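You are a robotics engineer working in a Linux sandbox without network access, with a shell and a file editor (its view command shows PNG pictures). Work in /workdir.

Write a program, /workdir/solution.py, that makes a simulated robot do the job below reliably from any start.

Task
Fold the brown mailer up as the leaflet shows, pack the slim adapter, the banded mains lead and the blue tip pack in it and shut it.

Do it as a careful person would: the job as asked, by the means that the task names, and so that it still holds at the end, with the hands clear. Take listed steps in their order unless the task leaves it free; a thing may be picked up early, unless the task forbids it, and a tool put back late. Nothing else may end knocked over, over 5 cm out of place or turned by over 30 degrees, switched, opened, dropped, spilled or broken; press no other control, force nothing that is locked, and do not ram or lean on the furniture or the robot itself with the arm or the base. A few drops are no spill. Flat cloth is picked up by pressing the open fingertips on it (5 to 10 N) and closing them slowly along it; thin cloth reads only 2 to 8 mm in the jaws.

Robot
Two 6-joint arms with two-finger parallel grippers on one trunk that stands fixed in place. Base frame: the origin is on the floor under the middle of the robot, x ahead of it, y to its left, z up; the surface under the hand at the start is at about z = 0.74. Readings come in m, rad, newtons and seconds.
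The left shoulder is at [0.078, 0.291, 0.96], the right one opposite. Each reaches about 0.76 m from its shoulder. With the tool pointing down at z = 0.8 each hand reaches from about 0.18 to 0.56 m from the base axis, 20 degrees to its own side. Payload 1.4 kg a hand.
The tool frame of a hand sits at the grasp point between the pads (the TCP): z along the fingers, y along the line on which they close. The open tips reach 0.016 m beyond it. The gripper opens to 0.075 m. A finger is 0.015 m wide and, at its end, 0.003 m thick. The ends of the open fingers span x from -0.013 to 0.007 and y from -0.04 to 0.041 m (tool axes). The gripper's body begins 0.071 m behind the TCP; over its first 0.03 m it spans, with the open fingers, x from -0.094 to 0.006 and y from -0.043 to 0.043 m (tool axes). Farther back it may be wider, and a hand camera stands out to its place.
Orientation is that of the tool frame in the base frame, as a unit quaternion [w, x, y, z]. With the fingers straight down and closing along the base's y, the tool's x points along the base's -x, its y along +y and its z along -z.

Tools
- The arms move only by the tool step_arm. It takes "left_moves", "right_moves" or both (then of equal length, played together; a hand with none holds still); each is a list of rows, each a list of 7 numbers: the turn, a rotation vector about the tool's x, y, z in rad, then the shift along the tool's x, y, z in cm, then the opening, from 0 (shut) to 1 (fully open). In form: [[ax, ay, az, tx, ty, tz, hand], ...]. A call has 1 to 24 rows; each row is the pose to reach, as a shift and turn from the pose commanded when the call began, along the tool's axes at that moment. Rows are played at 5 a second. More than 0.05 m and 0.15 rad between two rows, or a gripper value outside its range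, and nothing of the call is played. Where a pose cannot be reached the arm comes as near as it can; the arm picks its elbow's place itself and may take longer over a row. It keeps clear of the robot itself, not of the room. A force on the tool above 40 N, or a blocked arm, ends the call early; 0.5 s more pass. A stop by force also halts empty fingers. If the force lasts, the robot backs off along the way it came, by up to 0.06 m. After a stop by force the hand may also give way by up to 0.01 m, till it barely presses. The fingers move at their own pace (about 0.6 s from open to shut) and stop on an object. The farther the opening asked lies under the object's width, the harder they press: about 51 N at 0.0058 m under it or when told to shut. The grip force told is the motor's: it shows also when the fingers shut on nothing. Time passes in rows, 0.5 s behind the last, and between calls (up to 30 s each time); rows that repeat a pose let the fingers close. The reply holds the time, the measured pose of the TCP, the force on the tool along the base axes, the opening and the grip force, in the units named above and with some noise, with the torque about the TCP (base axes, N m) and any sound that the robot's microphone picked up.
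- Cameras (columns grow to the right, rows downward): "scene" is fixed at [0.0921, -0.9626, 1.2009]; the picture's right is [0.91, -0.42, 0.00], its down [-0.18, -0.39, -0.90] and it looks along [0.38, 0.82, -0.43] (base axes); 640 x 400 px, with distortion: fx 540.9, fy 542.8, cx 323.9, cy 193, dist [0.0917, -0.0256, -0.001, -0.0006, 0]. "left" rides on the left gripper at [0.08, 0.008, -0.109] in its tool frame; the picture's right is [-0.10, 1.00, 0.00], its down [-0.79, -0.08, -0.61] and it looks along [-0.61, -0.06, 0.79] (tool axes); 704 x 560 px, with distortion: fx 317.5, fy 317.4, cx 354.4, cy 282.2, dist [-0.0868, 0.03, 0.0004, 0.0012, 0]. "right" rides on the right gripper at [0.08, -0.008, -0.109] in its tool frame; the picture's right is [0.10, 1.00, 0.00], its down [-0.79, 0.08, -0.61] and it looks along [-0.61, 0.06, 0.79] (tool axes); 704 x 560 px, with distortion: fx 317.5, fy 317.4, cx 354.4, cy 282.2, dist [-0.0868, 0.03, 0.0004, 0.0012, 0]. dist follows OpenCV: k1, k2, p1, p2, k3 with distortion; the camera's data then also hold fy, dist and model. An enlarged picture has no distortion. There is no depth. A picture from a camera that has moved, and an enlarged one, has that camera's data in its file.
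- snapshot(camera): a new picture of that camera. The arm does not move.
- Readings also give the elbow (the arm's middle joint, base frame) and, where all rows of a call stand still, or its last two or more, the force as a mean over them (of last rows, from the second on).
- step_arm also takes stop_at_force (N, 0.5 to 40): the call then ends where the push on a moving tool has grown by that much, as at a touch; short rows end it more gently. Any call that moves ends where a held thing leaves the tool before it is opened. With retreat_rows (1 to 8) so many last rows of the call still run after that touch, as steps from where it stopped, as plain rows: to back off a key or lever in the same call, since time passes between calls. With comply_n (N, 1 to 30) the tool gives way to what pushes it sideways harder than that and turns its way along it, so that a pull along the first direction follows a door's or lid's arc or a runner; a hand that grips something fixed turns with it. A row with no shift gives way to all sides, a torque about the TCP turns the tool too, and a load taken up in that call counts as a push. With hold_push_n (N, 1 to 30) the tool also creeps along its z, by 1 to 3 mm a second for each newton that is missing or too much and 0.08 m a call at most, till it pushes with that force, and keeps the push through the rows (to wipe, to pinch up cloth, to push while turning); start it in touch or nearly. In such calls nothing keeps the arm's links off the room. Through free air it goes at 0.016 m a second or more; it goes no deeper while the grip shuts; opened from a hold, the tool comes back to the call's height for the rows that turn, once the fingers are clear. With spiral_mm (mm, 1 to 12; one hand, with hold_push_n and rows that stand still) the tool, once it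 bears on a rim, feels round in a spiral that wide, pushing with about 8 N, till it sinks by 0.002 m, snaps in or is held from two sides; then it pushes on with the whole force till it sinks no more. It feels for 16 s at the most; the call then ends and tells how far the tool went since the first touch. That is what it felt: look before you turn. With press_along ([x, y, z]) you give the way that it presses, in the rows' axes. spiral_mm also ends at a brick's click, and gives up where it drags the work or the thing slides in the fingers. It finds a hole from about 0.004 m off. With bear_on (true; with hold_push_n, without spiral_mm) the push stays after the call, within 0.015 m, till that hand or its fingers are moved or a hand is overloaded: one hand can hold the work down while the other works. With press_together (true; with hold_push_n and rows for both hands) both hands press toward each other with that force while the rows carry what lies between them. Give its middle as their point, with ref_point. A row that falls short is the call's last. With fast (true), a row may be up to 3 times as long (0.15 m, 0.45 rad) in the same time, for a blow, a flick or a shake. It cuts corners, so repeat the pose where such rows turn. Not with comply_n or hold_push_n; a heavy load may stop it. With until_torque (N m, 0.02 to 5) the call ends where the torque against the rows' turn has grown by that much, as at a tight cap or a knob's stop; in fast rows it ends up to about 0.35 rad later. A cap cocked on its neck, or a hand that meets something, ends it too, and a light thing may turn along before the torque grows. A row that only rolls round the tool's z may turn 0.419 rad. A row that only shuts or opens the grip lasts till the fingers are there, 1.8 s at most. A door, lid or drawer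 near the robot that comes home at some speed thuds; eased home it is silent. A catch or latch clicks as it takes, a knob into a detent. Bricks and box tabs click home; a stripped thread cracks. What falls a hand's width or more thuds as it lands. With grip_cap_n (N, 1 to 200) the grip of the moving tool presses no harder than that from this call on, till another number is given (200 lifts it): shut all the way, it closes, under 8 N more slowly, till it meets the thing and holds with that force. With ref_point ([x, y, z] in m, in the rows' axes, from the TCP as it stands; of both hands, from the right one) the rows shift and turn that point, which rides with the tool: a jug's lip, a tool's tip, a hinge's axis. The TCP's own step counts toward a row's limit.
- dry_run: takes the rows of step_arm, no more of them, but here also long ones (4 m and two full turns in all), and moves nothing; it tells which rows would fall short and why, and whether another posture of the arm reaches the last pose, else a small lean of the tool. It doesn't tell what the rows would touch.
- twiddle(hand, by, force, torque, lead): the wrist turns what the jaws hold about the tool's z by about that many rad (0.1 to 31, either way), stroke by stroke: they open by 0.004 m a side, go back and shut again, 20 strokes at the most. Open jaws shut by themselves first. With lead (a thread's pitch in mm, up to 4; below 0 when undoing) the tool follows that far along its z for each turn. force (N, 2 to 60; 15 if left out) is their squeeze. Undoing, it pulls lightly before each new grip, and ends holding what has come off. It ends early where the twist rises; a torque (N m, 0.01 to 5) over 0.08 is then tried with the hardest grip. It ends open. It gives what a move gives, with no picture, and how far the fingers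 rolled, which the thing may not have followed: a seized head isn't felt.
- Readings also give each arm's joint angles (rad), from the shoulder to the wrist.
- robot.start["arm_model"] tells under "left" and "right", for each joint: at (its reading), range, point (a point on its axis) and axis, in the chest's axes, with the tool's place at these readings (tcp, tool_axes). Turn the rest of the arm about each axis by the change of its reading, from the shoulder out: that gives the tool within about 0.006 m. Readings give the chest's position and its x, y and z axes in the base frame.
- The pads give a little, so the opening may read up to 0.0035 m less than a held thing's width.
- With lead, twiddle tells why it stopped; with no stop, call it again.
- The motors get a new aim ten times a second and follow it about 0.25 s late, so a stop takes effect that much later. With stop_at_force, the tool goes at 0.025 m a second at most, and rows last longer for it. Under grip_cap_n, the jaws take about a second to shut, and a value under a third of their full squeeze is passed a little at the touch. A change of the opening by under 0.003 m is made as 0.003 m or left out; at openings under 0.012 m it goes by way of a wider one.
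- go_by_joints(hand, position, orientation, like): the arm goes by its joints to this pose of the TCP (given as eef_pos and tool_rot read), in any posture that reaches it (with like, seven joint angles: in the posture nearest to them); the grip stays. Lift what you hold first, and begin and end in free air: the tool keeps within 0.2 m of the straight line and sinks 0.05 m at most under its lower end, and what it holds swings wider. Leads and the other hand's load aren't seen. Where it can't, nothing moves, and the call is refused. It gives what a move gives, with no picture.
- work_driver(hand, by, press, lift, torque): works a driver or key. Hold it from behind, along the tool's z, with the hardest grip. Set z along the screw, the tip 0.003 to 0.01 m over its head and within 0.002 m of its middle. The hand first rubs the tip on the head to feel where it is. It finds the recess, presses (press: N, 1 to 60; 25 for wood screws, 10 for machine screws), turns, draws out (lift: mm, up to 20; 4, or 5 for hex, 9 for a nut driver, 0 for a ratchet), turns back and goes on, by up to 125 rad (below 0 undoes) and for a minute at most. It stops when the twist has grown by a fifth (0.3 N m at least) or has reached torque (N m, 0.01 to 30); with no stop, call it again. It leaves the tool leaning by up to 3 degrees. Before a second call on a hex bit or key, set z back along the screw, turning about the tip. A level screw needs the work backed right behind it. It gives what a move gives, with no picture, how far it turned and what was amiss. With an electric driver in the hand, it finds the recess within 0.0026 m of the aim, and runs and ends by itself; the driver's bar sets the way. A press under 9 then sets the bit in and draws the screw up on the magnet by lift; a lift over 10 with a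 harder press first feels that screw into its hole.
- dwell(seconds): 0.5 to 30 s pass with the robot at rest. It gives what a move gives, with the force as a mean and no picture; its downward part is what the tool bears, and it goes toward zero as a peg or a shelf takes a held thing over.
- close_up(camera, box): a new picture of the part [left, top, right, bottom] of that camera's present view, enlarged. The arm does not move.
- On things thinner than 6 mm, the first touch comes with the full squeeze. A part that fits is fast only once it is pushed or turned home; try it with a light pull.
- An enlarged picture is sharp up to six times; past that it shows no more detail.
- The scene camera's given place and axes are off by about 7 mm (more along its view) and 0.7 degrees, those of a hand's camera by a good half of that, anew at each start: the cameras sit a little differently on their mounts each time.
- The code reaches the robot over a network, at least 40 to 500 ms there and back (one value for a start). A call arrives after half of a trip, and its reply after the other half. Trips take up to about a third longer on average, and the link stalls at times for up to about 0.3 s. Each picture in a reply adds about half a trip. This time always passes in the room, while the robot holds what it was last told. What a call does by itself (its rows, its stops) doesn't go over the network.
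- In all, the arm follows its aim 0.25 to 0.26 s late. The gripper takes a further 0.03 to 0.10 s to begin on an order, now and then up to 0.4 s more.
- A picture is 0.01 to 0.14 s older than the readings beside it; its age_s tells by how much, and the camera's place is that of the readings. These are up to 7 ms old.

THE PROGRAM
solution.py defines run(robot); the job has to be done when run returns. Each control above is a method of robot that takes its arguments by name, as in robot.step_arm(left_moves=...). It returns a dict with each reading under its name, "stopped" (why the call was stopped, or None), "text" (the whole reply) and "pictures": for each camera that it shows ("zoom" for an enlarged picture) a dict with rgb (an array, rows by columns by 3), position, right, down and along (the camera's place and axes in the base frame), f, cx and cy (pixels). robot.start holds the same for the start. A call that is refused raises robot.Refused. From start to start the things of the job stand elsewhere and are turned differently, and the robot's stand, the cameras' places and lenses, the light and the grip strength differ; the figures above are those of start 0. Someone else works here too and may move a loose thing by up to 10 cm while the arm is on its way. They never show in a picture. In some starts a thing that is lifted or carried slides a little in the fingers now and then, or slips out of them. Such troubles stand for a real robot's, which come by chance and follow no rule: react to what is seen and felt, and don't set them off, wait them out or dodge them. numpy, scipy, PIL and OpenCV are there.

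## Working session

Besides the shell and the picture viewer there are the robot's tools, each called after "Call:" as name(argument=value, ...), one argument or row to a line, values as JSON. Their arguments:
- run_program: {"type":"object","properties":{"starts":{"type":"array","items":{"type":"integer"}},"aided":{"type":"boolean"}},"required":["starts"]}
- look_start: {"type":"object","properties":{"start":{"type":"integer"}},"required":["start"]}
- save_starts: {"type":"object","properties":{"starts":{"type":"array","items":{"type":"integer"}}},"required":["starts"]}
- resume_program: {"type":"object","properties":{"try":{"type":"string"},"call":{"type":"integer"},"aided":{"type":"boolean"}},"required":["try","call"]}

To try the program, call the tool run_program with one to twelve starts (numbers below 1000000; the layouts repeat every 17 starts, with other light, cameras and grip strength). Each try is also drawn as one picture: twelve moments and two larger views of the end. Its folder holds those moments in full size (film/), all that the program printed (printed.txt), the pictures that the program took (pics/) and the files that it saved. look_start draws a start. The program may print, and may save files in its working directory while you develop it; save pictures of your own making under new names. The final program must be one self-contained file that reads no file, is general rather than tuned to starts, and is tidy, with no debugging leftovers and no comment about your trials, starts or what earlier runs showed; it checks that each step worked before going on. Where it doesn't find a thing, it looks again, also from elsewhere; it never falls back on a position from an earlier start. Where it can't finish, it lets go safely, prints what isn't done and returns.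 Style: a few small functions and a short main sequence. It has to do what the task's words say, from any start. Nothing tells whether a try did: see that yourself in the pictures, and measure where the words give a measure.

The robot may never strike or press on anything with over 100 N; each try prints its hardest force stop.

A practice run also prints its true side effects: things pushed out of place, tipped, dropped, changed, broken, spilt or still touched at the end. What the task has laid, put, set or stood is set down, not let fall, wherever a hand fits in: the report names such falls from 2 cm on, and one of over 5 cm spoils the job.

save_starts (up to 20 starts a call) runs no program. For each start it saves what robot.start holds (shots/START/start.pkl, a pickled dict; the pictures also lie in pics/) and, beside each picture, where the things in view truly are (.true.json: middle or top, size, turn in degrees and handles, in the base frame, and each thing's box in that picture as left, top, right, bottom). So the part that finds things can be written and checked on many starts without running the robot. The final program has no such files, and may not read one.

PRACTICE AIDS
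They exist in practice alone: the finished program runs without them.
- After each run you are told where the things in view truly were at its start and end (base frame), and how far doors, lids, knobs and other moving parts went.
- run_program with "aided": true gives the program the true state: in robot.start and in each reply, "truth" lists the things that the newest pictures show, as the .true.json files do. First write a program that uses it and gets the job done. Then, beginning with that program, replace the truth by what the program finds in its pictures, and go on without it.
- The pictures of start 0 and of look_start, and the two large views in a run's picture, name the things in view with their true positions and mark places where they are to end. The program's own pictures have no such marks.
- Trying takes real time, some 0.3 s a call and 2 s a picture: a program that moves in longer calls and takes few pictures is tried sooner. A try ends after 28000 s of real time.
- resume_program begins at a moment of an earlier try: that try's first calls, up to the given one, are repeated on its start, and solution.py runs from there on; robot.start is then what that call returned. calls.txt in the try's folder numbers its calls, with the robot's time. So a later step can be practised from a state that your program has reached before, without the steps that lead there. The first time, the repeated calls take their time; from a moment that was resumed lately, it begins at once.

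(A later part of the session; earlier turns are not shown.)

Call:
run_program(
  starts=[26,27,32,17,18,21],
  aided=true,
)

```text
start 26: the program ran to its end; ended at 793 s after 492 calls; force stops 0; side effects: none; picture: runs/116_start26/film.png
truly, at the start (base frame, m): brown mailer middle [0.352, -0.076, 0.741], turned -104.0 degrees; slim adapter middle [0.37, 0.348, 0.753], turned -65.0 degrees; brown mailer inside top [0.356, -0.077, 0.743], turned -104.0 degrees; banded mains lead middle [0.645, 0.092, 0.749], turned 14.0 degrees; blue tip pack middle [0.432, -0.449, 0.749], turned -12.0 degrees; brown mailer right outer wall middle [0.319, -0.21, 0.741], turned to 0.0 degrees (shut 90.0, open 0.0); brown mailer right back ear middle [0.415, -0.225, 0.741], turned to 0.0 degrees (shut 90.0, open 0.0); brown mailer right wall top middle [0.31, -0.246, 0.741], turned to 0.0 degrees (shut 90.0, open 0.0); brown mailer back wall middle [0.447, -0.1, 0.741], turned to -0.0 degrees (shut 90.0, open 0.0); brown mailer right front ear middle [0.227, -0.178, 0.741], turned to -0.0 degrees (shut 90.0, open 0.0); brown mailer right inner wall middle [0.301, -0.282, 0.741], turned to 0.0 degrees (shut 90.0, open 0.0); brown mailer front wall middle [0.257, -0.053, 0.741], turned to 0.0 degrees (shut 90.0, open 0.0); brown mailer right lid wing middle [0.514, -0.237, 0.741], turned to 0.0 degrees (shut 90.0, open 0.0); brown mailer left front ear middle [0.289, 0.072, 0.741], turned to -0.0 degrees (shut 90.0, open 0.0); brown mailer lid middle [0.541, -0.123, 0.741], turned to -0.0 degrees (shut 90.0, open 0.0); brown mailer left outer wall middle [0.385, 0.057, 0.741], turned to 0.0 degrees (shut 90.0, open 0.0)
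truly, at the end (base frame, m): brown mailer right wall top middle [0.368, -0.108, 0.81], turned to 81.2 degrees (shut 90.0, open 0.0); brown mailer left wall top middle [0.381, 0.092, 0.81], turned to 81.2 degrees (shut 90.0, open 0.0); brown mailer right lid wing middle [0.369, -0.099, 0.782], turned to 92.6 degrees (shut 90.0, open 0.0); brown mailer right outer wall middle [0.368, -0.111, 0.776], turned to 89.7 degrees (shut 90.0, open 0.0); brown mailer right front ear middle [0.332, -0.106, 0.775], turned to 89.6 degrees (shut 90.0, open 0.0); brown mailer right inner wall middle [0.368, -0.104, 0.777], turned to 98.2 degrees (shut 90.0, open 0.0); brown mailer left front ear middle [0.345, 0.094, 0.775], turned to 89.6 degrees (shut 90.0, open 0.0); brown mailer left outer wall middle [0.381, 0.095, 0.776], turned to 89.7 degrees (shut 90.0, open 0.0); brown mailer left lid wing middle [0.381, 0.083, 0.782], turned to 92.2 degrees (shut 90.0, open 0.0); brown mailer left inner wall middle [0.38, 0.088, 0.777], turned to 98.1 degrees (shut 90.0, open 0.0); brown mailer lid middle [0.375, -0.008, 0.807], turned to 91.2 degrees (shut 90.0, open 0.0); brown mailer front wall middle [0.31, -0.004, 0.775], turned to 89.3 degrees (shut 90.0, open 0.0); brown mailer tuck flap middle [0.313, -0.004, 0.774], turned to 88.4 degrees (shut 90.0, open 0.0); brown mailer back wall middle [0.437, -0.012, 0.776], turned to 90.9 degrees (shut 90.0, open 0.0); tape measure middle [0.495, 0.475, 0.773], turned -20.0 degrees; sticky notes middle [0.69, 0.34, 0.765], turned -104.0 degrees
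truly, parts that move: brown mailer right outer wall turns from 90 (shut) to 0 (open) degrees: 0 at the start, -0.1 to 90.4 on the way, 89.7 at the end; brown mailer right back ear turns from 90 (shut) to 0 (open) degrees: 0 at the start, 0 to 172 on the way, 89.6 at the end; brown mailer right wall top turns from 90 (shut) to 0 (open) degrees: 0 at the start, -1.2 to 98.9 on the way, 81.2 at the end; brown mailer back wall turns from 90 (shut) to 0 (open) degrees: -0 at the start, -0.2 to 91.2 on the way, 90.9 at the end; brown mailer right front ear turns from 90 (shut) to 0 (open) degrees: -0 at the start, -77.3 to 164.2 on the way, 89.6 at the end; brown mailer right inner wall turns from 90 (shut) to 0 (open) degrees: 0 at the start, 0 to 110.3 on the way, 98.2 at the end; brown mailer front wall turns from 90 (shut) to 0 (open) degrees: 0 at the start, 0 to 161.1 on the way, 89.3 at the end; brown mailer right lid wing turns from 90 (shut) to 0 (open) degrees: 0 at the start, 0 to 172 on the way, 92.6 at the end
cal 0.5 | set adapter 28 180,-25,15,0 ok off -4,6,180 tilt0 | set lead 43 0,-25,45,0 ok off 4,-8,-3 tilt0 | drag -81,9,14 | cal 0.7
station 385,0 at 390,-9,-92 gauge 5,0,0 [8, 10]
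2 riw12 | 3 rbe14 | 4 liw16 | 5 lbe15 | 6 f1 | 6#1 f1 | 6#2 f10 | 7 f42 | 7#1 f85 rfe-37 lfe-37 | 8 f82 rfe86 | 9 f75 lfe84 | 10 f86 | 11 rbe90 | 12 lbe90 | 13 b90 | 315 click, click | 13 row90 rwt76 riw85 moved -1,2,-2 !riw99 | 14 b90 !riw100 | STOP 354 2 (left hand): the held thing left the tool; the comman | 359 click, click | 14 low90 lwt64 liw100 !riw98 | set adapter 385 180,-25,15,0 ok off -6,-1,-179 tilt0 | 15  !riw98 | set lead 404 0,-25,15,0 ok off -3,4,0 tilt0 | 16  !riw98 | set pack 423 180,0,15,0 ok off -2,0,180 tilt0 | 17  !riw98 | 18 rwg56 lwg58 !riw98 | 19  !riw98 | 20 t60 !riw98 | 21 l96 t97 !l90 !t90 !riw98 | 22 l91 t102 !t88 !riw98
The mailer is folded, packed and shut.
t 792 calls 492 real 841

start 27: the program ran to its end; ended at 853 s after 523 calls; force stops 0; side effects: none; picture: runs/116_start27/film.png
truly, at the start (base frame, m): brown mailer middle [0.269, 0.052, 0.741], turned -103.0 degrees; slim adapter middle [0.318, 0.469, 0.753], turned 101.0 degrees; brown mailer inside top [0.273, 0.051, 0.743], turned -103.0 degrees; banded mains lead middle [0.508, 0.243, 0.749], turned 123.0 degrees; blue tip pack middle [0.32, -0.291, 0.749], turned 89.0 degrees; brown mailer left inner wall middle [0.317, 0.258, 0.741], turned to 0.0 degrees (shut 90.0, open 0.0); brown mailer right outer wall middle [0.238, -0.082, 0.741], turned to 0.0 degrees (shut 90.0, open 0.0); brown mailer left wall top middle [0.309, 0.222, 0.741], turned to 0.0 degrees (shut 90.0, open 0.0); brown mailer back wall middle [0.365, 0.03, 0.741], turned to -0.0 degrees (shut 90.0, open 0.0); brown mailer right back ear middle [0.334, -0.095, 0.741], turned to 0.0 degrees (shut 90.0, open 0.0); brown mailer front wall middle [0.174, 0.074, 0.741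], turned to 0.0 degrees (shut 90.0, open 0.0); brown mailer right wall top middle [0.23, -0.119, 0.741], turned to 0.0 degrees (shut 90.0, open 0.0); brown mailer left outer wall middle [0.3, 0.186, 0.741], turned to 0.0 degrees (shut 90.0, open 0.0); brown mailer right front ear middle [0.146, -0.052, 0.741], turned to -0.0 degrees (shut 90.0, open 0.0); brown mailer left back ear middle [0.392, 0.155, 0.741], turned to 0.0 degrees (shut 90.0, open 0.0); brown mailer right inner wall middle [0.221, -0.154, 0.741], turned to 0.0 degrees (shut 90.0, open 0.0)
truly, at the end (base frame, m): brown mailer right wall top middle [0.34, -0.02, 0.81], turned to 81.2 degrees (shut 90.0, open 0.0); brown mailer left wall top middle [0.361, 0.179, 0.81], turned to 82.3 degrees (shut 90.0, open 0.0); brown mailer right outer wall middle [0.34, -0.023, 0.776], turned to 89.7 degrees (shut 90.0, open 0.0); brown mailer right lid wing middle [0.342, -0.01, 0.782], turned to 94.1 degrees (shut 90.0, open 0.0); brown mailer right front ear middle [0.305, -0.016, 0.775], turned to 89.6 degrees (shut 90.0, open 0.0); brown mailer right inner wall middle [0.341, -0.016, 0.777], turned to 98.2 degrees (shut 90.0, open 0.0); brown mailer left front ear middle [0.325, 0.183, 0.775], turned to 89.6 degrees (shut 90.0, open 0.0); brown mailer left outer wall middle [0.361, 0.183, 0.776], turned to 89.6 degrees (shut 90.0, open 0.0); brown mailer left lid wing middle [0.36, 0.169, 0.782], turned to 93.7 degrees (shut 90.0, open 0.0); brown mailer left inner wall middle [0.36, 0.175, 0.777], turned to 97.1 degrees (shut 90.0, open 0.0); brown mailer lid middle [0.351, 0.08, 0.807], turned to 91.2 degrees (shut 90.0, open 0.0); brown mailer front wall middle [0.286, 0.086, 0.775], turned to 89.3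 degrees (shut 90.0, open 0.0); brown mailer tuck flap middle [0.289, 0.086, 0.774], turned to 88.4 degrees (shut 90.0, open 0.0); brown mailer back wall middle [0.414, 0.073, 0.776], turned to 90.9 degrees (shut 90.0, open 0.0); tape measure middle [0.395, 0.575, 0.773], turned -20.0 degrees; leaflet middle [0.557, -0.369, 0.873], turned -93.0 degrees
truly, parts that move: brown mailer left inner wall turns from 90 (shut) to 0 (open) degrees: 0 at the start, 0 to 99.8 on the way, 97.1 at the end; brown mailer right outer wall turns from 90 (shut) to 0 (open) degrees: 0 at the start, -0.1 to 90.4 on the way, 89.7 at the end; brown mailer left wall top turns from 90 (shut) to 0 (open) degrees: 0 at the start, -1.2 to 99.4 on the way, 82.3 at the end; brown mailer back wall turns from 90 (shut) to 0 (open) degrees: -0 at the start, -0.2 to 91.1 on the way, 90.9 at the end; brown mailer right back ear turns from 90 (shut) to 0 (open) degrees: 0 at the start, -0.1 to 172 on the way, 89.6 at the end; brown mailer front wall turns from 90 (shut) to 0 (open) degrees: 0 at the start, 0 to 160.7 on the way, 89.3 at the end; brown mailer right wall top turns from 90 (shut) to 0 (open) degrees: 0 at the start, -1.1 to 99.2 on the way, 81.2 at the end; brown mailer left outer wall turns from 90 (shut) to 0 (open) degrees: 0 at the start, -0.2 to 90.4 on the way, 89.6 at the end
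cal 0.4 | set adapter 29 0,-25,15,0 ok off -4,-1,-1 tilt0 | set lead 44 180,-25,15,0 ok off 0,2,3 tilt0 | set pack 59 180,0,15,0 ok off 2,5,1 tilt0 | drag -48,76,14 | cal 0.6 | drag 2,5,5 | cal 0.6
station 365,80 at 364,80,-93 gauge 11,-2,-1 [8, 10, 10]
2 riw14 | 3 rbe10 | 4 liw14 | 5 lbe15 | 6 f6 | 6#1 f12 | 7 f42 | 7#1 f86 rfe-35 lfe-35 | 8 f82 rfe84 | 9 f74 lfe85 | 10 f86 | 11 rbe91 | 12 lbe92 | 13 b88 moved -3,5,-2 | 347 click, click | 13 row90 rwt81 riw76 moved -1,-3,-2 !riw99 | 14 b90 !riw100 | 387 click, click | 14 low90 lwt62 liw107 !riw98 !lwt82 !liw97 | set adapter 415 0,-25,15,0 ok off 6,0,-1 tilt0 | 15  !riw98 !lwt82 !liw97 | set lead 434 180,-25,15,0 ok off 4,-4,2 tilt0 | 16  !riw98 !lwt82 !liw97 | set pack 454 180,0,15,0 ok off 3,0,0 tilt0 | 17  !riw98 !lwt82 !liw97 | 18 rwg55 lwg58 !riw98 !lwt82 !liw97 | 19  !riw98 !lwt82 !liw97 | 20 t58 !t66 !riw98 !lwt82 !liw97 | 21 l90 t104 !t89 !riw98 !lwt82 !liw97 | 22 l90 !t88 !riw98 !lwt82 !liw97
The mailer is folded, packed and shut.
t 852 calls 523 real 920

start 32: the program ran to its end; ended at 839 s after 519 calls; force stops 0; side effects: none; picture: runs/116_start32/film.png
truly, at the start (base frame, m): brown mailer middle [0.364, 0.13, 0.741], turned -119.0 degrees; slim adapter middle [0.307, 0.48, 0.753], turned -176.0 degrees; brown mailer inside top [0.367, 0.128, 0.743], turned -119.0 degrees; banded mains lead middle [0.466, 0.464, 0.749], turned 108.0 degrees; blue tip pack middle [0.368, -0.137, 0.749], turned 19.0 degrees; brown mailer right outer wall middle [0.297, 0.009, 0.741], turned to 0.0 degrees (shut 90.0, open 0.0); brown mailer right front ear middle [0.217, 0.064, 0.741], turned to -0.0 degrees (shut 90.0, open 0.0); brown mailer right wall top middle [0.279, -0.023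, 0.741], turned to 0.0 degrees (shut 90.0, open 0.0); brown mailer right inner wall middle [0.261, -0.056, 0.741], turned to 0.0 degrees (shut 90.0, open 0.0); brown mailer front wall middle [0.278, 0.177, 0.741], turned to 0.0 degrees (shut 90.0, open 0.0); brown mailer right back ear middle [0.386, -0.03, 0.741], turned to 0.0 degrees (shut 90.0, open 0.0); brown mailer back wall middle [0.45, 0.082, 0.741], turned to -0.0 degrees (shut 90.0, open 0.0); brown mailer left front ear middle [0.341, 0.289, 0.741], turned to -0.0 degrees (shut 90.0, open 0.0); brown mailer right lid wing middle [0.478, -0.067, 0.741], turned to 0.0 degrees (shut 90.0, open 0.0); brown mailer left outer wall middle [0.43, 0.25, 0.741], turned to 0.0 degrees (shut 90.0, open 0.0); brown mailer left wall top middle [0.448, 0.283, 0.741], turned to 0.0 degrees (shut 90.0, open 0.0)
truly, at the end (base frame, m): brown mailer right wall top middle [0.359, -0.025, 0.81], turned to 81.4 degrees (shut 90.0, open 0.0); brown mailer left wall top middle [0.366, 0.175, 0.81], turned to 82.0 degrees (shut 90.0, open 0.0); brown mailer right front ear middle [0.324, -0.024, 0.775], turned to 89.6 degrees (shut 90.0, open 0.0); brown mailer right outer wall middle [0.359, -0.029, 0.776], turned to 89.7 degrees (shut 90.0, open 0.0); brown mailer right lid wing middle [0.36, -0.016, 0.782], turned to 93.7 degrees (shut 90.0, open 0.0); brown mailer right inner wall middle [0.359, -0.022, 0.777], turned to 98.0 degrees (shut 90.0, open 0.0); brown mailer left front ear middle [0.33, 0.176, 0.775], turned to 89.6 degrees (shut 90.0, open 0.0); brown mailer left outer wall middle [0.366, 0.178, 0.776], turned to 89.6 degrees (shut 90.0, open 0.0); brown mailer left lid wing middle [0.366, 0.165, 0.782],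 turned to 93.2 degrees (shut 90.0, open 0.0); brown mailer left inner wall middle [0.366, 0.171, 0.777], turned to 97.3 degrees (shut 90.0, open 0.0); brown mailer lid middle [0.363, 0.075, 0.807], turned to 91.2 degrees (shut 90.0, open 0.0); brown mailer front wall middle [0.298, 0.077, 0.775], turned to 89.3 degrees (shut 90.0, open 0.0); brown mailer tuck flap middle [0.301, 0.077, 0.774], turned to 88.4 degrees (shut 90.0, open 0.0); brown mailer back wall middle [0.426, 0.073, 0.776], turned to 90.9 degrees (shut 90.0, open 0.0); leaflet middle [0.675, -0.308, 0.873], turned -86.0 degrees; tape measure middle [0.445, 0.625, 0.773], turned -20.0 degrees
truly, parts that move: brown mailer right outer wall turns from 90 (shut) to 0 (open) degrees: 0 at the start, -0.1 to 90.4 on the way, 89.7 at the end; brown mailer right front ear turns from 90 (shut) to 0 (open) degrees: -0 at the start, -76.7 to 161.6 on the way, 89.6 at the end; brown mailer right wall top turns from 90 (shut) to 0 (open) degrees: 0 at the start, -1.2 to 98.7 on the way, 81.4 at the end; brown mailer right inner wall turns from 90 (shut) to 0 (open) degrees: 0 at the start, 0 to 111.4 on the way, 98 at the end; brown mailer front wall turns from 90 (shut) to 0 (open) degrees: 0 at the start, 0 to 161 on the way, 89.3 at the end; brown mailer right back ear turns from 90 (shut) to 0 (open) degrees: 0 at the start, -0.1 to 172 on the way, 89.6 at the end; brown mailer back wall turns from 90 (shut) to 0 (open) degrees: -0 at the start, -0.1 to 91.1 on the way, 90.9 at the end; brown mailer left front ear turns from 90 (shut) to 0 (open) degrees: -0 at the start, -76.7 to 165.6 on the way, 89.6 at the end
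cal 0.4 | set adapter 28 0,-25,15,0 ok off -5,2,179 tilt0 | set lead 43 0,-25,15,0 ok off -4,-6,-2 tilt0 | set pack 58 0,0,15,0 ok off -5,0,0 tilt0 | drag 46,23,29 | cal 0.5 | drag 12,2,6 | cal 0.5
station 365,80 at 368,83,-91 gauge 5,2,0 [8, 10, 10]
2 riw14 | 3 rbe4 | 3#1 rbe16 | 4 liw16 | 5 lbe16 | 6 f10 | 7 f43 | 7#1 f86 rfe-36 lfe-36 | 8 f82 rfe84 | 9 f75 lfe86 | 10 f86 | 11 rbe92 | 12 lbe90 | 13 b89 | 344 click, click | 13 row90 rwt62 riw98 moved -3,-2,-3 | 14 b90 | 386 click, click | 14 low90 lwt82 liw85 !liw98 | set adapter 412 0,-25,15,0 ok off 2,0,180 tilt0 | 15  !liw98 | set lead 431 0,-25,15,0 ok off -2,3,2 tilt0 | 16  !liw98 | set pack 450 0,0,15,0 ok off 2,2,0 tilt0 | 17  !liw98 | 18 rwg58 lwg57 moved 4,0,2 !liw98 | 19  !liw97 | 20 t56 !t62 !liw97 | 21 l90 t102 !t89 !liw97 | 22 l90 !t88 !liw97
The mailer is folded, packed and shut.
t 839 calls 519 real 901

start 17: the program ran to its end; ended at 921 s after 535 calls; force stops 1, the hardest at 40 N; side effects: none; picture: runs/116_start17/film.png
truly, at the start (base frame, m): brown mailer middle [0.366, -0.027, 0.741], turned -78.0 degrees; slim adapter middle [0.411, 0.278, 0.753], turned -7.0 degrees; brown mailer inside top [0.37, -0.026, 0.743], turned -78.0 degrees; banded mains lead middle [0.544, 0.354, 0.749], turned -165.0 degrees; blue tip pack middle [0.369, -0.336, 0.749], turned -59.0 degrees; brown mailer right front ear middle [0.299, -0.173, 0.741], turned to -0.0 degrees (shut 90.0, open 0.0); brown mailer front wall middle [0.27, -0.047, 0.741], turned to 0.0 degrees (shut 90.0, open 0.0); brown mailer right outer wall middle [0.395, -0.161, 0.741], turned to 0.0 degrees (shut 90.0, open 0.0); brown mailer right wall top middle [0.403, -0.197, 0.741], turned to 0.0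 degrees (shut 90.0, open 0.0); brown mailer left wall top middle [0.328, 0.144, 0.741], turned to 0.0 degrees (shut 90.0, open 0.0); brown mailer left inner wall middle [0.321, 0.18, 0.741], turned to 0.0 degrees (shut 90.0, open 0.0); brown mailer left outer wall middle [0.336, 0.108, 0.741], turned to 0.0 degrees (shut 90.0, open 0.0); brown mailer right inner wall middle [0.411, -0.233, 0.741], turned to 0.0 degrees (shut 90.0, open 0.0); brown mailer left front ear middle [0.244, 0.079, 0.741], turned to -0.0 degrees (shut 90.0, open 0.0); brown mailer right back ear middle [0.488, -0.132, 0.741], turned to 0.0 degrees (shut 90.0, open 0.0); brown mailer left back ear middle [0.433, 0.12, 0.741], turned to 0.0 degrees (shut 90.0, open 0.0)
truly, at the end (base frame, m): brown mailer right wall top middle [0.398, -0.071, 0.81], turned to 79.7 degrees (shut 90.0, open 0.0); brown mailer left wall top middle [0.396, 0.129, 0.81], turned to 82.4 degrees (shut 90.0, open 0.0); brown mailer right front ear middle [0.363, -0.072, 0.775], turned to 89.6 degrees (shut 90.0, open 0.0); brown mailer left front ear middle [0.36, 0.129, 0.775], turned to 89.6 degrees (shut 90.0, open 0.0); brown mailer right outer wall middle [0.398, -0.075, 0.776], turned to 89.7 degrees (shut 90.0, open 0.0); brown mailer right lid wing middle [0.399, -0.061, 0.782], turned to 94.2 degrees (shut 90.0, open 0.0); brown mailer right inner wall middle [0.398, -0.068, 0.777], turned to 99.6 degrees (shut 90.0, open 0.0); brown mailer left outer wall middle [0.396, 0.132, 0.776], turned to 89.6 degrees (shut 90.0, open 0.0); brown mailer left lid wing middle [0.397, 0.119, 0.782], turned to 94.1 degrees (shut 90.0, open 0.0); brown mailer left inner wall middle [0.396, 0.125, 0.777], turned to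 97.0 degrees (shut 90.0, open 0.0); brown mailer lid middle [0.398, 0.029, 0.807], turned to 91.3 degrees (shut 90.0, open 0.0); brown mailer front wall middle [0.333, 0.028, 0.775], turned to 89.3 degrees (shut 90.0, open 0.0); brown mailer tuck flap middle [0.336, 0.028, 0.774], turned to 88.3 degrees (shut 90.0, open 0.0); brown mailer back wall middle [0.46, 0.03, 0.776], turned to 90.8 degrees (shut 90.0, open 0.0); leaflet middle [0.605, -0.433, 0.873], turned -86.0 degrees; tape measure middle [0.495, 0.525, 0.773], turned -20.0 degrees
truly, parts that move: brown mailer right front ear turns from 90 (shut) to 0 (open) degrees: -0 at the start, -75.1 to 168.4 on the way, 89.6 at the end; brown mailer front wall turns from 90 (shut) to 0 (open) degrees: 0 at the start, 0 to 160.6 on the way, 89.3 at the end; brown mailer right outer wall turns from 90 (shut) to 0 (open) degrees: 0 at the start, -0.1 to 90.4 on the way, 89.7 at the end; brown mailer right wall top turns from 90 (shut) to 0 (open) degrees: 0 at the start, -0.9 to 92.2 on the way, 79.7 at the end; brown mailer left wall top turns from 90 (shut) to 0 (open) degrees: 0 at the start, -1.2 to 99.6 on the way, 82.4 at the end; brown mailer left inner wall turns from 90 (shut) to 0 (open) degrees: 0 at the start, 0 to 101.9 on the way, 97 at the end; brown mailer left outer wall turns from 90 (shut) to 0 (open) degrees: 0 at the start, -0.1 to 90.4 on the way, 89.6 at the end; brown mailer right inner wall turns from 90 (shut) to 0 (open) degrees: 0 at the start, 0 to 108.4 on the way, 99.6 at the end
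cal 0.9 | set adapter 28 0,-25,15,0 ok off -2,3,1 tilt0 | set pack 43 180,0,15,0 ok off 4,-6,-180 tilt0 | drag -26,25,-15 | cal 0.6 | drag -29,5,2 | cal 0.7
station 380,20 at 381,15,-91 gauge -8,-8,-2 [8, 10, 10]
2 riw14 | 3 rbe10 | 4 liw15 | 5 lbe12 | 6 f8 | 7 f44 | 7#1 f86 rfe-36 lfe-34 | 8 f80 rfe88 | 9 f75 lfe86 | 10 f86 | STOP 244 6 (right hand): the force on the tool passed its limit 
fold_back_ear: stopped in row 6 (right hand): the force on the tool passed its limit at 40 N (the readings are from after the stop); the commanded pose is now the measured one
11 rbe12 moved -12,-3,-2 | 11#1 rbe91 | 12 lbe92 | 13 b87 ERR -1,6,0 | STOP 331 5 (right hand): the held thing left the tool; the comma | STOP 333 4 (right hand): the held thing left the tool; the comma | 338 click, click | 13 row90 rwt65 riw95 moved 2,10,1 !rwg16 | 14 b88 !rwg16 | STOP 380 2 (left hand): the held thing left the tool; the comman | 383 click, click | 14 low90 lwt66 liw98 !rwg16 | close_in failed adapter 401 325,470,92>353,450,86 | set adapter 417 0,-25,15,0 ok off 5,-1,-2 tilt0 | 15#1  !rwg16 | close_in failed lead 426 525,377,18>548,344,14 | set lead 441 0,-25,15,0 ok off 0,0,178 tilt0 | 16#1  !rwg16 | close_in failed pack 450 392,-424,90>359,-444,85 | set pack 466 180,0,15,0 ok off 0,-1,180 tilt0 | 17#1  ERR 1,5,-2 !rwg16 | 18 rwg60 lwg58 moved 5,1,4 | 19  | 20 t62 | 21 l98 t100 !l91 !t89 | 22 l95 !t88
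The mailer is folded, packed and shut.
t 920 calls 535 real 925

start 18: the program ran to its end; ended at 833 s after 515 calls; force stops 0; side effects: none; picture: runs/116_start18/film.png
truly, at the start (base frame, m): brown mailer middle [0.286, -0.053, 0.741], turned -58.0 degrees; slim adapter middle [0.378, 0.418, 0.753], turned -177.0 degrees; brown mailer inside top [0.29, -0.05, 0.743], turned -58.0 degrees; banded mains lead middle [0.322, 0.277, 0.749], turned -10.0 degrees; blue tip pack middle [0.323, -0.346, 0.749], turned -148.0 degrees; brown mailer left lid wing middle [0.389, 0.151, 0.741], turned to 0.0 degrees (shut 90.0, open 0.0); brown mailer front wall middle [0.204, -0.104, 0.741], turned to 0.0 degrees (shut 90.0, open 0.0); brown mailer left back ear middle [0.3, 0.108, 0.741], turned to 0.0 degrees (shut 90.0, open 0.0); brown mailer back wall middle [0.37, 0.0, 0.741], turned to -0.0 degrees (shut 90.0, open 0.0); brown mailer right outer wall middle [0.359, -0.169, 0.741], turned to 0.0 degrees (shut 90.0, open 0.0); brown mailer right front ear middle [0.273, -0.213, 0.741], turned to -0.0 degrees (shut 90.0, open 0.0); brown mailer left outer wall middle [0.213, 0.064, 0.741], turned to 0.0 degrees (shut 90.0, open 0.0); brown mailer left front ear middle [0.136, 0.005, 0.741], turned to -0.0 degrees (shut 90.0, open 0.0); brown mailer right wall top middle [0.379, -0.201, 0.741], turned to 0.0 degrees (shut 90.0, open 0.0); brown mailer right back ear middle [0.437, -0.11, 0.741], turned to 0.0 degrees (shut 90.0, open 0.0); brown mailer lid middle [0.451, 0.051, 0.741], turned to -0.0 degrees (shut 90.0, open 0.0)
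truly, at the end (base frame, m): brown mailer middle [0.372, 0.074, 0.741], turned -91.0 degrees; brown mailer right wall top middle [0.371, -0.026, 0.81], turned to 81.4 degrees (shut 90.0, open 0.0); brown mailer left wall top middle [0.373, 0.174, 0.81], turned to 81.8 degrees (shut 90.0, open 0.0); brown mailer right front ear middle [0.335, -0.026, 0.775], turned to 89.6 degrees (shut 90.0, open 0.0); brown mailer right lid wing middle [0.371, -0.017, 0.782], turned to 92.7 degrees (shut 90.0, open 0.0); brown mailer right outer wall middle [0.371, -0.03, 0.776], turned to 89.7 degrees (shut 90.0, open 0.0); brown mailer right inner wall middle [0.371, -0.022, 0.777], turned to 97.9 degrees (shut 90.0, open 0.0); brown mailer left front ear middle [0.337, 0.174, 0.775], turned to 89.6 degrees (shut 90.0, open 0.0); brown mailer left outer wall middle [0.373, 0.177, 0.776], turned to 89.7 degrees (shut 90.0, open 0.0); brown mailer left lid wing middle [0.374, 0.165, 0.782], turned to 92.4 degrees (shut 90.0, open 0.0); brown mailer left inner wall middle [0.373, 0.17, 0.777], turned to 97.6 degrees (shut 90.0, open 0.0); brown mailer lid middle [0.372, 0.074, 0.807], turned to 91.3 degrees (shut 90.0, open 0.0); brown mailer front wall middle [0.307, 0.075, 0.775], turned to 89.3 degrees (shut 90.0, open 0.0); brown mailer tuck flap middle [0.31, 0.075, 0.774], turned to 88.3 degrees (shut 90.0, open 0.0); brown mailer back wall middle [0.435, 0.073, 0.776], turned to 90.8 degrees (shut 90.0, open 0.0); tape measure middle [0.395, 0.525, 0.773], turned -20.0 degrees
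truly, parts that move: brown mailer left lid wing turns from 90 (shut) to 0 (open) degrees: 0 at the start, 0 to 172 on the way, 92.4 at the end; brown mailer front wall turns from 90 (shut) to 0 (open) degrees: 0 at the start, 0 to 155.1 on the way, 89.3 at the end; brown mailer left back ear turns from 90 (shut) to 0 (open) degrees: 0 at the start, -0.1 to 172 on the way, 89.6 at the end; brown mailer back wall turns from 90 (shut) to 0 (open) degrees: -0 at the start, -0.3 to 91.1 on the way, 90.8 at the end; brown mailer right outer wall turns from 90 (shut) to 0 (open) degrees: 0 at the start, -0.1 to 90.4 on the way, 89.7 at the end; brown mailer right front ear turns from 90 (shut) to 0 (open) degrees: -0 at the start, -55 to 163.5 on the way, 89.6 at the end; brown mailer left outer wall turns from 90 (shut) to 0 (open) degrees: 0 at the start, -0.1 to 90.4 on the way, 89.7 at the end; brown mailer left front ear turns from 90 (shut) to 0 (open) degrees: -0 at the start, -55 to 161.7 on the way, 89.6 at the end
cal 0.5 | set adapter 28 0,-25,15,0 ok off 5,-1,-180 tilt0 | set lead 43 180,25,15,0 ok off 4,1,179 tilt0 | drag -69,144,-32 | cal 0.8 | drag -8,7,-7 | cal 0.8
station 365,80 at 368,80,-89 gauge -5,-1,0 [8, 10, 10]
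2 riw14 | 3 rbe7 | 3#1 rbe18 | 4 liw15 | 5 lbe2 | 5#1 lbe15 | 6 f10 | 7 f42 | 7#1 f84 rfe-34 lfe-33 | 8 rfe86 | 9 f74 lfe84 | 10 f84 | 11 rbe90 | 12 lbe90 | 13 b88 ERR -4,5,1 | 339 click, click | 13 f87 row90 rwt66 riw97 moved 0,-1,-2 | 14 b90 | 382 click, click | 14 low89 lwt80 liw86 !liw98 | set adapter 408 0,-25,15,0 ok off -1,-1,179 tilt0 | 15  !liw98 | set lead 427 180,-25,15,0 ok off 3,0,177 tilt0 | 16  !liw98 | set pack 446 0,0,15,0 ok off 1,0,180 tilt0 | 17  !liw98 | 18 rwg60 lwg57 !liw98 | 19  !liw98 | 20 t58 !t67 !liw98 | 21 l90 t100 !t89 !liw98 | 22 l90 !t88 !liw98
The mailer is folded, packed and shut.
t 832 calls 515 real 887

start 21: the program ran to its end; ended at 894 s after 495 calls; force stops 0; side effects: none; picture: runs/116_start21/film.png
truly, at the start (base frame, m): brown mailer middle [0.407, -0.023, 0.741], turned -67.0 degrees; slim adapter middle [0.328, 0.297, 0.753], turned 65.0 degrees; brown mailer inside top [0.411, -0.021, 0.743], turned -67.0 degrees; banded mains lead middle [0.545, 0.308, 0.749], turned -49.0 degrees; blue tip pack middle [0.474, -0.341, 0.749], turned -38.0 degrees; brown mailer front wall middle [0.317, -0.06, 0.741], turned to 0.0 degrees (shut 90.0, open 0.0); brown mailer left wall top middle [0.339, 0.139, 0.741], turned to 0.0 degrees (shut 90.0, open 0.0); brown mailer left inner wall middle [0.325, 0.173, 0.741], turned to 0.0 degrees (shut 90.0, open 0.0); brown mailer right front ear middle [0.367, -0.179, 0.741], turned to -0.0 degrees (shut 90.0, open 0.0); brown mailer left outer wall middle [0.354, 0.104, 0.741], turned to 0.0 degrees (shut 90.0, open 0.0); brown mailer left front ear middle [0.268, 0.059, 0.741], turned to -0.0 degrees (shut 90.0, open 0.0); brown mailer left back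 ear middle [0.446, 0.133, 0.741], turned to 0.0 degrees (shut 90.0, open 0.0); brown mailer right outer wall middle [0.46, -0.15, 0.741], turned to 0.0 degrees (shut 90.0, open 0.0); brown mailer right wall top middle [0.474, -0.184, 0.741], turned to 0.0 degrees (shut 90.0, open 0.0); brown mailer right inner wall middle [0.489, -0.218, 0.741], turned to 0.0 degrees (shut 90.0, open 0.0); brown mailer back wall middle [0.497, 0.015, 0.741], turned to -0.0 degrees (shut 90.0, open 0.0)
truly, at the end (base frame, m): brown mailer right wall top middle [0.396, -0.107, 0.81], turned to 81.9 degrees (shut 90.0, open 0.0); brown mailer left wall top middle [0.393, 0.093, 0.81], turned to 83.2 degrees (shut 90.0, open 0.0); brown mailer right front ear middle [0.361, -0.108, 0.775], turned to 89.6 degrees (shut 90.0, open 0.0); brown mailer right outer wall middle [0.397, -0.111, 0.776], turned to 89.6 degrees (shut 90.0, open 0.0); brown mailer right lid wing middle [0.397, -0.097, 0.782], turned to 94.9 degrees (shut 90.0, open 0.0); brown mailer left front ear middle [0.358, 0.093, 0.775], turned to 89.6 degrees (shut 90.0, open 0.0); brown mailer right inner wall middle [0.396, -0.103, 0.777], turned to 97.4 degrees (shut 90.0, open 0.0); brown mailer left outer wall middle [0.393, 0.096, 0.776], turned to 89.6 degrees (shut 90.0, open 0.0); brown mailer left lid wing middle [0.395, 0.083, 0.782], turned to 94.7 degrees (shut 90.0, open 0.0); brown mailer left inner wall middle [0.394, 0.089, 0.777], turned to 96.2 degrees (shut 90.0, open 0.0); brown mailer lid middle [0.396, -0.007, 0.807], turned to 91.5 degrees (shut 90.0, open 0.0); brown mailer front wall middle [0.331, -0.008, 0.775], turned to 89.3 degrees (shut 90.0, open 0.0); brown mailer tuck flap middle [0.334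, -0.008, 0.774], turned to 88.1 degrees (shut 90.0, open 0.0); brown mailer back wall middle [0.459, -0.006, 0.776], turned to 90.6 degrees (shut 90.0, open 0.0); leaflet middle [0.711, -0.356, 0.873], turned -82.0 degrees
truly, parts that move: brown mailer front wall turns from 90 (shut) to 0 (open) degrees: 0 at the start, 0 to 161.2 on the way, 89.3 at the end; brown mailer left wall top turns from 90 (shut) to 0 (open) degrees: 0 at the start, -1.1 to 98.2 on the way, 83.2 at the end; brown mailer left inner wall turns from 90 (shut) to 0 (open) degrees: 0 at the start, 0 to 110.2 on the way, 96.2 at the end; brown mailer right front ear turns from 90 (shut) to 0 (open) degrees: -0 at the start, -77.7 to 161 on the way, 89.6 at the end; brown mailer left outer wall turns from 90 (shut) to 0 (open) degrees: 0 at the start, -0.1 to 90.4 on the way, 89.6 at the end; brown mailer left front ear turns from 90 (shut) to 0 (open) degrees: -0 at the start, -77.7 to 163.1 on the way, 89.6 at the end; brown mailer left back ear turns from 90 (shut) to 0 (open) degrees: 0 at the start, 0 to 172 on the way, 89.6 at the end; brown mailer right outer wall turns from 90 (shut) to 0 (open) degrees: 0 at the start, -0.1 to 90.4 on the way, 89.6 at the end
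cal 0.9 | set adapter 28 0,-25,15,0 ok off -2,1,1 tilt0 | set pack 43 180,0,15,0 ok off 2,-4,180 tilt0 | drag -34,-3,-21 | cal 0.6 | drag 5,-18,-4 | cal 0.6
station 385,0 at 389,0,-88 gauge 2,2,0 [8, 10, 10]
2 riw16 | 3 rbe14 | 4 liw15 | 5 lbe14 | 6 f10 | 7 f42 | 7#1 f88 rfe-36 lfe-38 | 8 f82 rfe80 | 9 f74 lfe86 | 10 f88 | 11 rbe92 | 12 lbe92 | 13 b90 ERR -3,8,0 | STOP 314 2 (right hand): the held thing left the tool; the comma | 319 click, click | 13 row90 rwt66 riw98 moved 0,0,-2 !rfe90 | 14 b90 !rfe90 | 364 click, click | 14 low90 lwt80 liw83 ERR 0,6,0 !rfe90 !liw96 | set adapter 388 180,-25,15,0 ok off -8,1,-1 tilt0 | 15  !rfe90 !liw96 | set lead 407 180,-25,15,0 ok off -2,-4,-175 tilt0 | 16  !rfe90 !liw96 | set pack 426 180,0,15,0 ok off -3,0,-179 tilt0 | 17  !rfe90 !liw96 | 18 rwg60 lwg58 !rfe90 !liw96 | 19  !rfe90 !liw96 | 20 t60 !rfe90 !liw96 | 21 l92 t102 !t89 !rfe90 !liw96 | 22 l100 t98 !l92 !t88 !rfe90 !liw96
The mailer is folded, packed and shut.
t 893 calls 495 real 899
```

View /workdir/runs/116_start17/film.png

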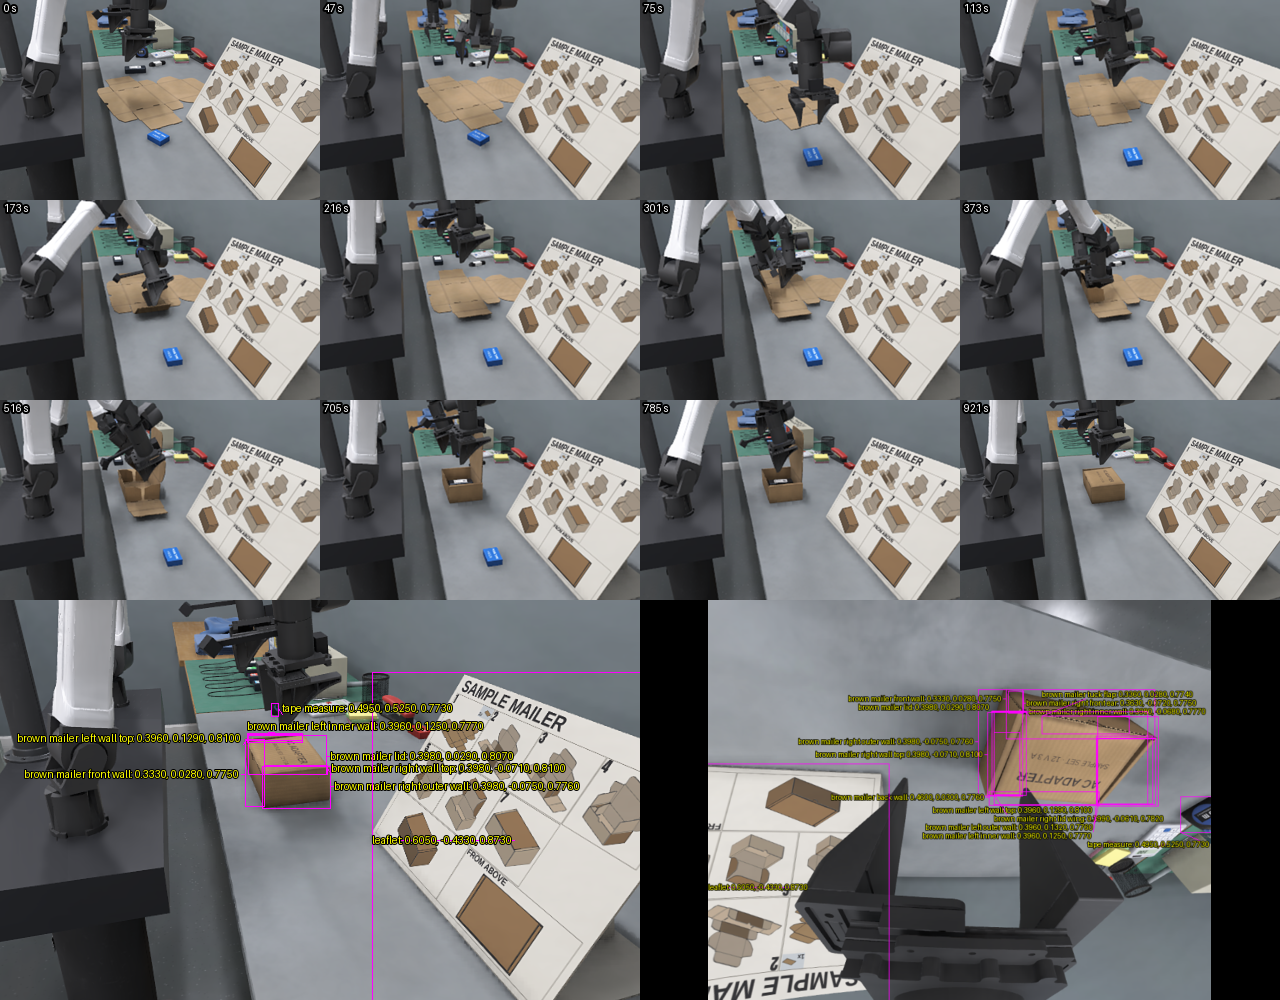

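```bash
cd /workdir/dev; cat mv.py | head -40; python3 mv.py 116_start17 236 250; sed -n 240,246p ../runs/116_start17/calls.txt | cut -c1-400
```

```text
import sys,pickle,glob,numpy as np
I=lambda a:','.join(str(int(round(v))) for v in np.atleast_1d(a))
short=lambda n:''.join(w[0] for w in n.split())+('g' if 'wing' in n else '')
ref={}; box=None; only=sys.argv[-1][1] if sys.argv[-1] in('-l','-r') else None; a=sys.argv[:-1] if only else sys.argv
for m in pickle.load(open(glob.glob(f'/workdir/runs/{a[1]}/moves.pkl')[0],'rb')):
    ch={n:v for n,v in (m[4] if len(m)>4 else {}).items() if abs(v-ref.get(n,0))>2.5}; ref.update(ch)
    if (int(a[2])<=m[1]<=int(a[3]) if len(a)>3 else m[0].startswith(tuple(a[2].split(',')))):
        b=I(m[5]) if len(m)>5 else ''
        print(m[1],*[f"{h[0]}({I(v['where'])}) e({I(v.get('miss',[]))}) {'r('+I(v['rot'])+') ' if 'rot' in v else ''}w{v['width']:.1f} F({I(v['force'])})" for h,v in m[3].items() if not only or h[0]==only],'' if b==box else f'[{b}]',*[f'{short(n)}{v:.0f}' for n,v in ch.items()]); box=b
238 l(29,94,58) e(1,-3,-2) r(-1,0,0) w0.0 F(-6,3,-1) r(169,86,59) e(1,-2,-1) r(-1,0,0) w0.0 F(0,0,2) [1,-2,0]
239 l(32,92,18) e(2,-6,-4) r(-1,-1,0) w0.0 F(0,1,2) 
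240 l(30,97,7) e(0,-1,6) r(0,0,0) w0.0 F(-2,2,5) 
241 l(32,96,4) e(2,-2,3) r(0,-1,0) w0.0 F(1,2,20) 
242 r(171,86,13) e(0,-2,-2) r(-1,0,0) w0.0 F(1,0,2) 
243 r(169,89,3) e(-2,1,9) r(0,2,1) w0.0 F(-5,-3,8) 
244 r(158,91,8) e() w0.0 F(-1,1,1) [-4,-3,-1] rbe15
245 l(31,98,8) e(0,0,0) r(0,0,0) w0.0 F(-2,1,0) r(159,91,8) e(0,0,0) r(0,0,0) w0.0 F(-2,0,0) 
246 l(27,98,11) e(-4,1,4) r(0,1,0) w19.9 F(1,-1,2) r(157,91,11) e(-2,0,3) r(0,1,0) w19.9 F(-4,-2,3) [-11,-3,-1] rbe21
247 l(40,92,123) e(-5,1,0) r(1,1,1) w19.9 F(0,-1,-2) 
248 r(181,75,115) e(0,5,1) r(2,-1,0) w19.9 F(0,1,-3) [-12,-3,-1] rbe15
249 l(183,-51,199) e(-1,-1,-1) r(0,0,0) w74.8 F(3,-2,0) r(174,-45,198) e(-3,-1,-2) r(1,-1,0) w75.0 F(-4,-2,-2) 
250 l(182,-52,199) e(-1,-1,-1) r(0,0,0) w74.8 F(3,-1,1) r(175,-46,198) e(-2,-3,-2) r(0,-1,0) w75.0 F(-4,-3,-2) 
240 411.5 s step_arm
241 412.9 s step_arm
242 414.2 s step_arm
243 415.9 s step_arm
244 418.0 s step_arm
245 419.1 s step_arm
246 420.7 s step_arm
```

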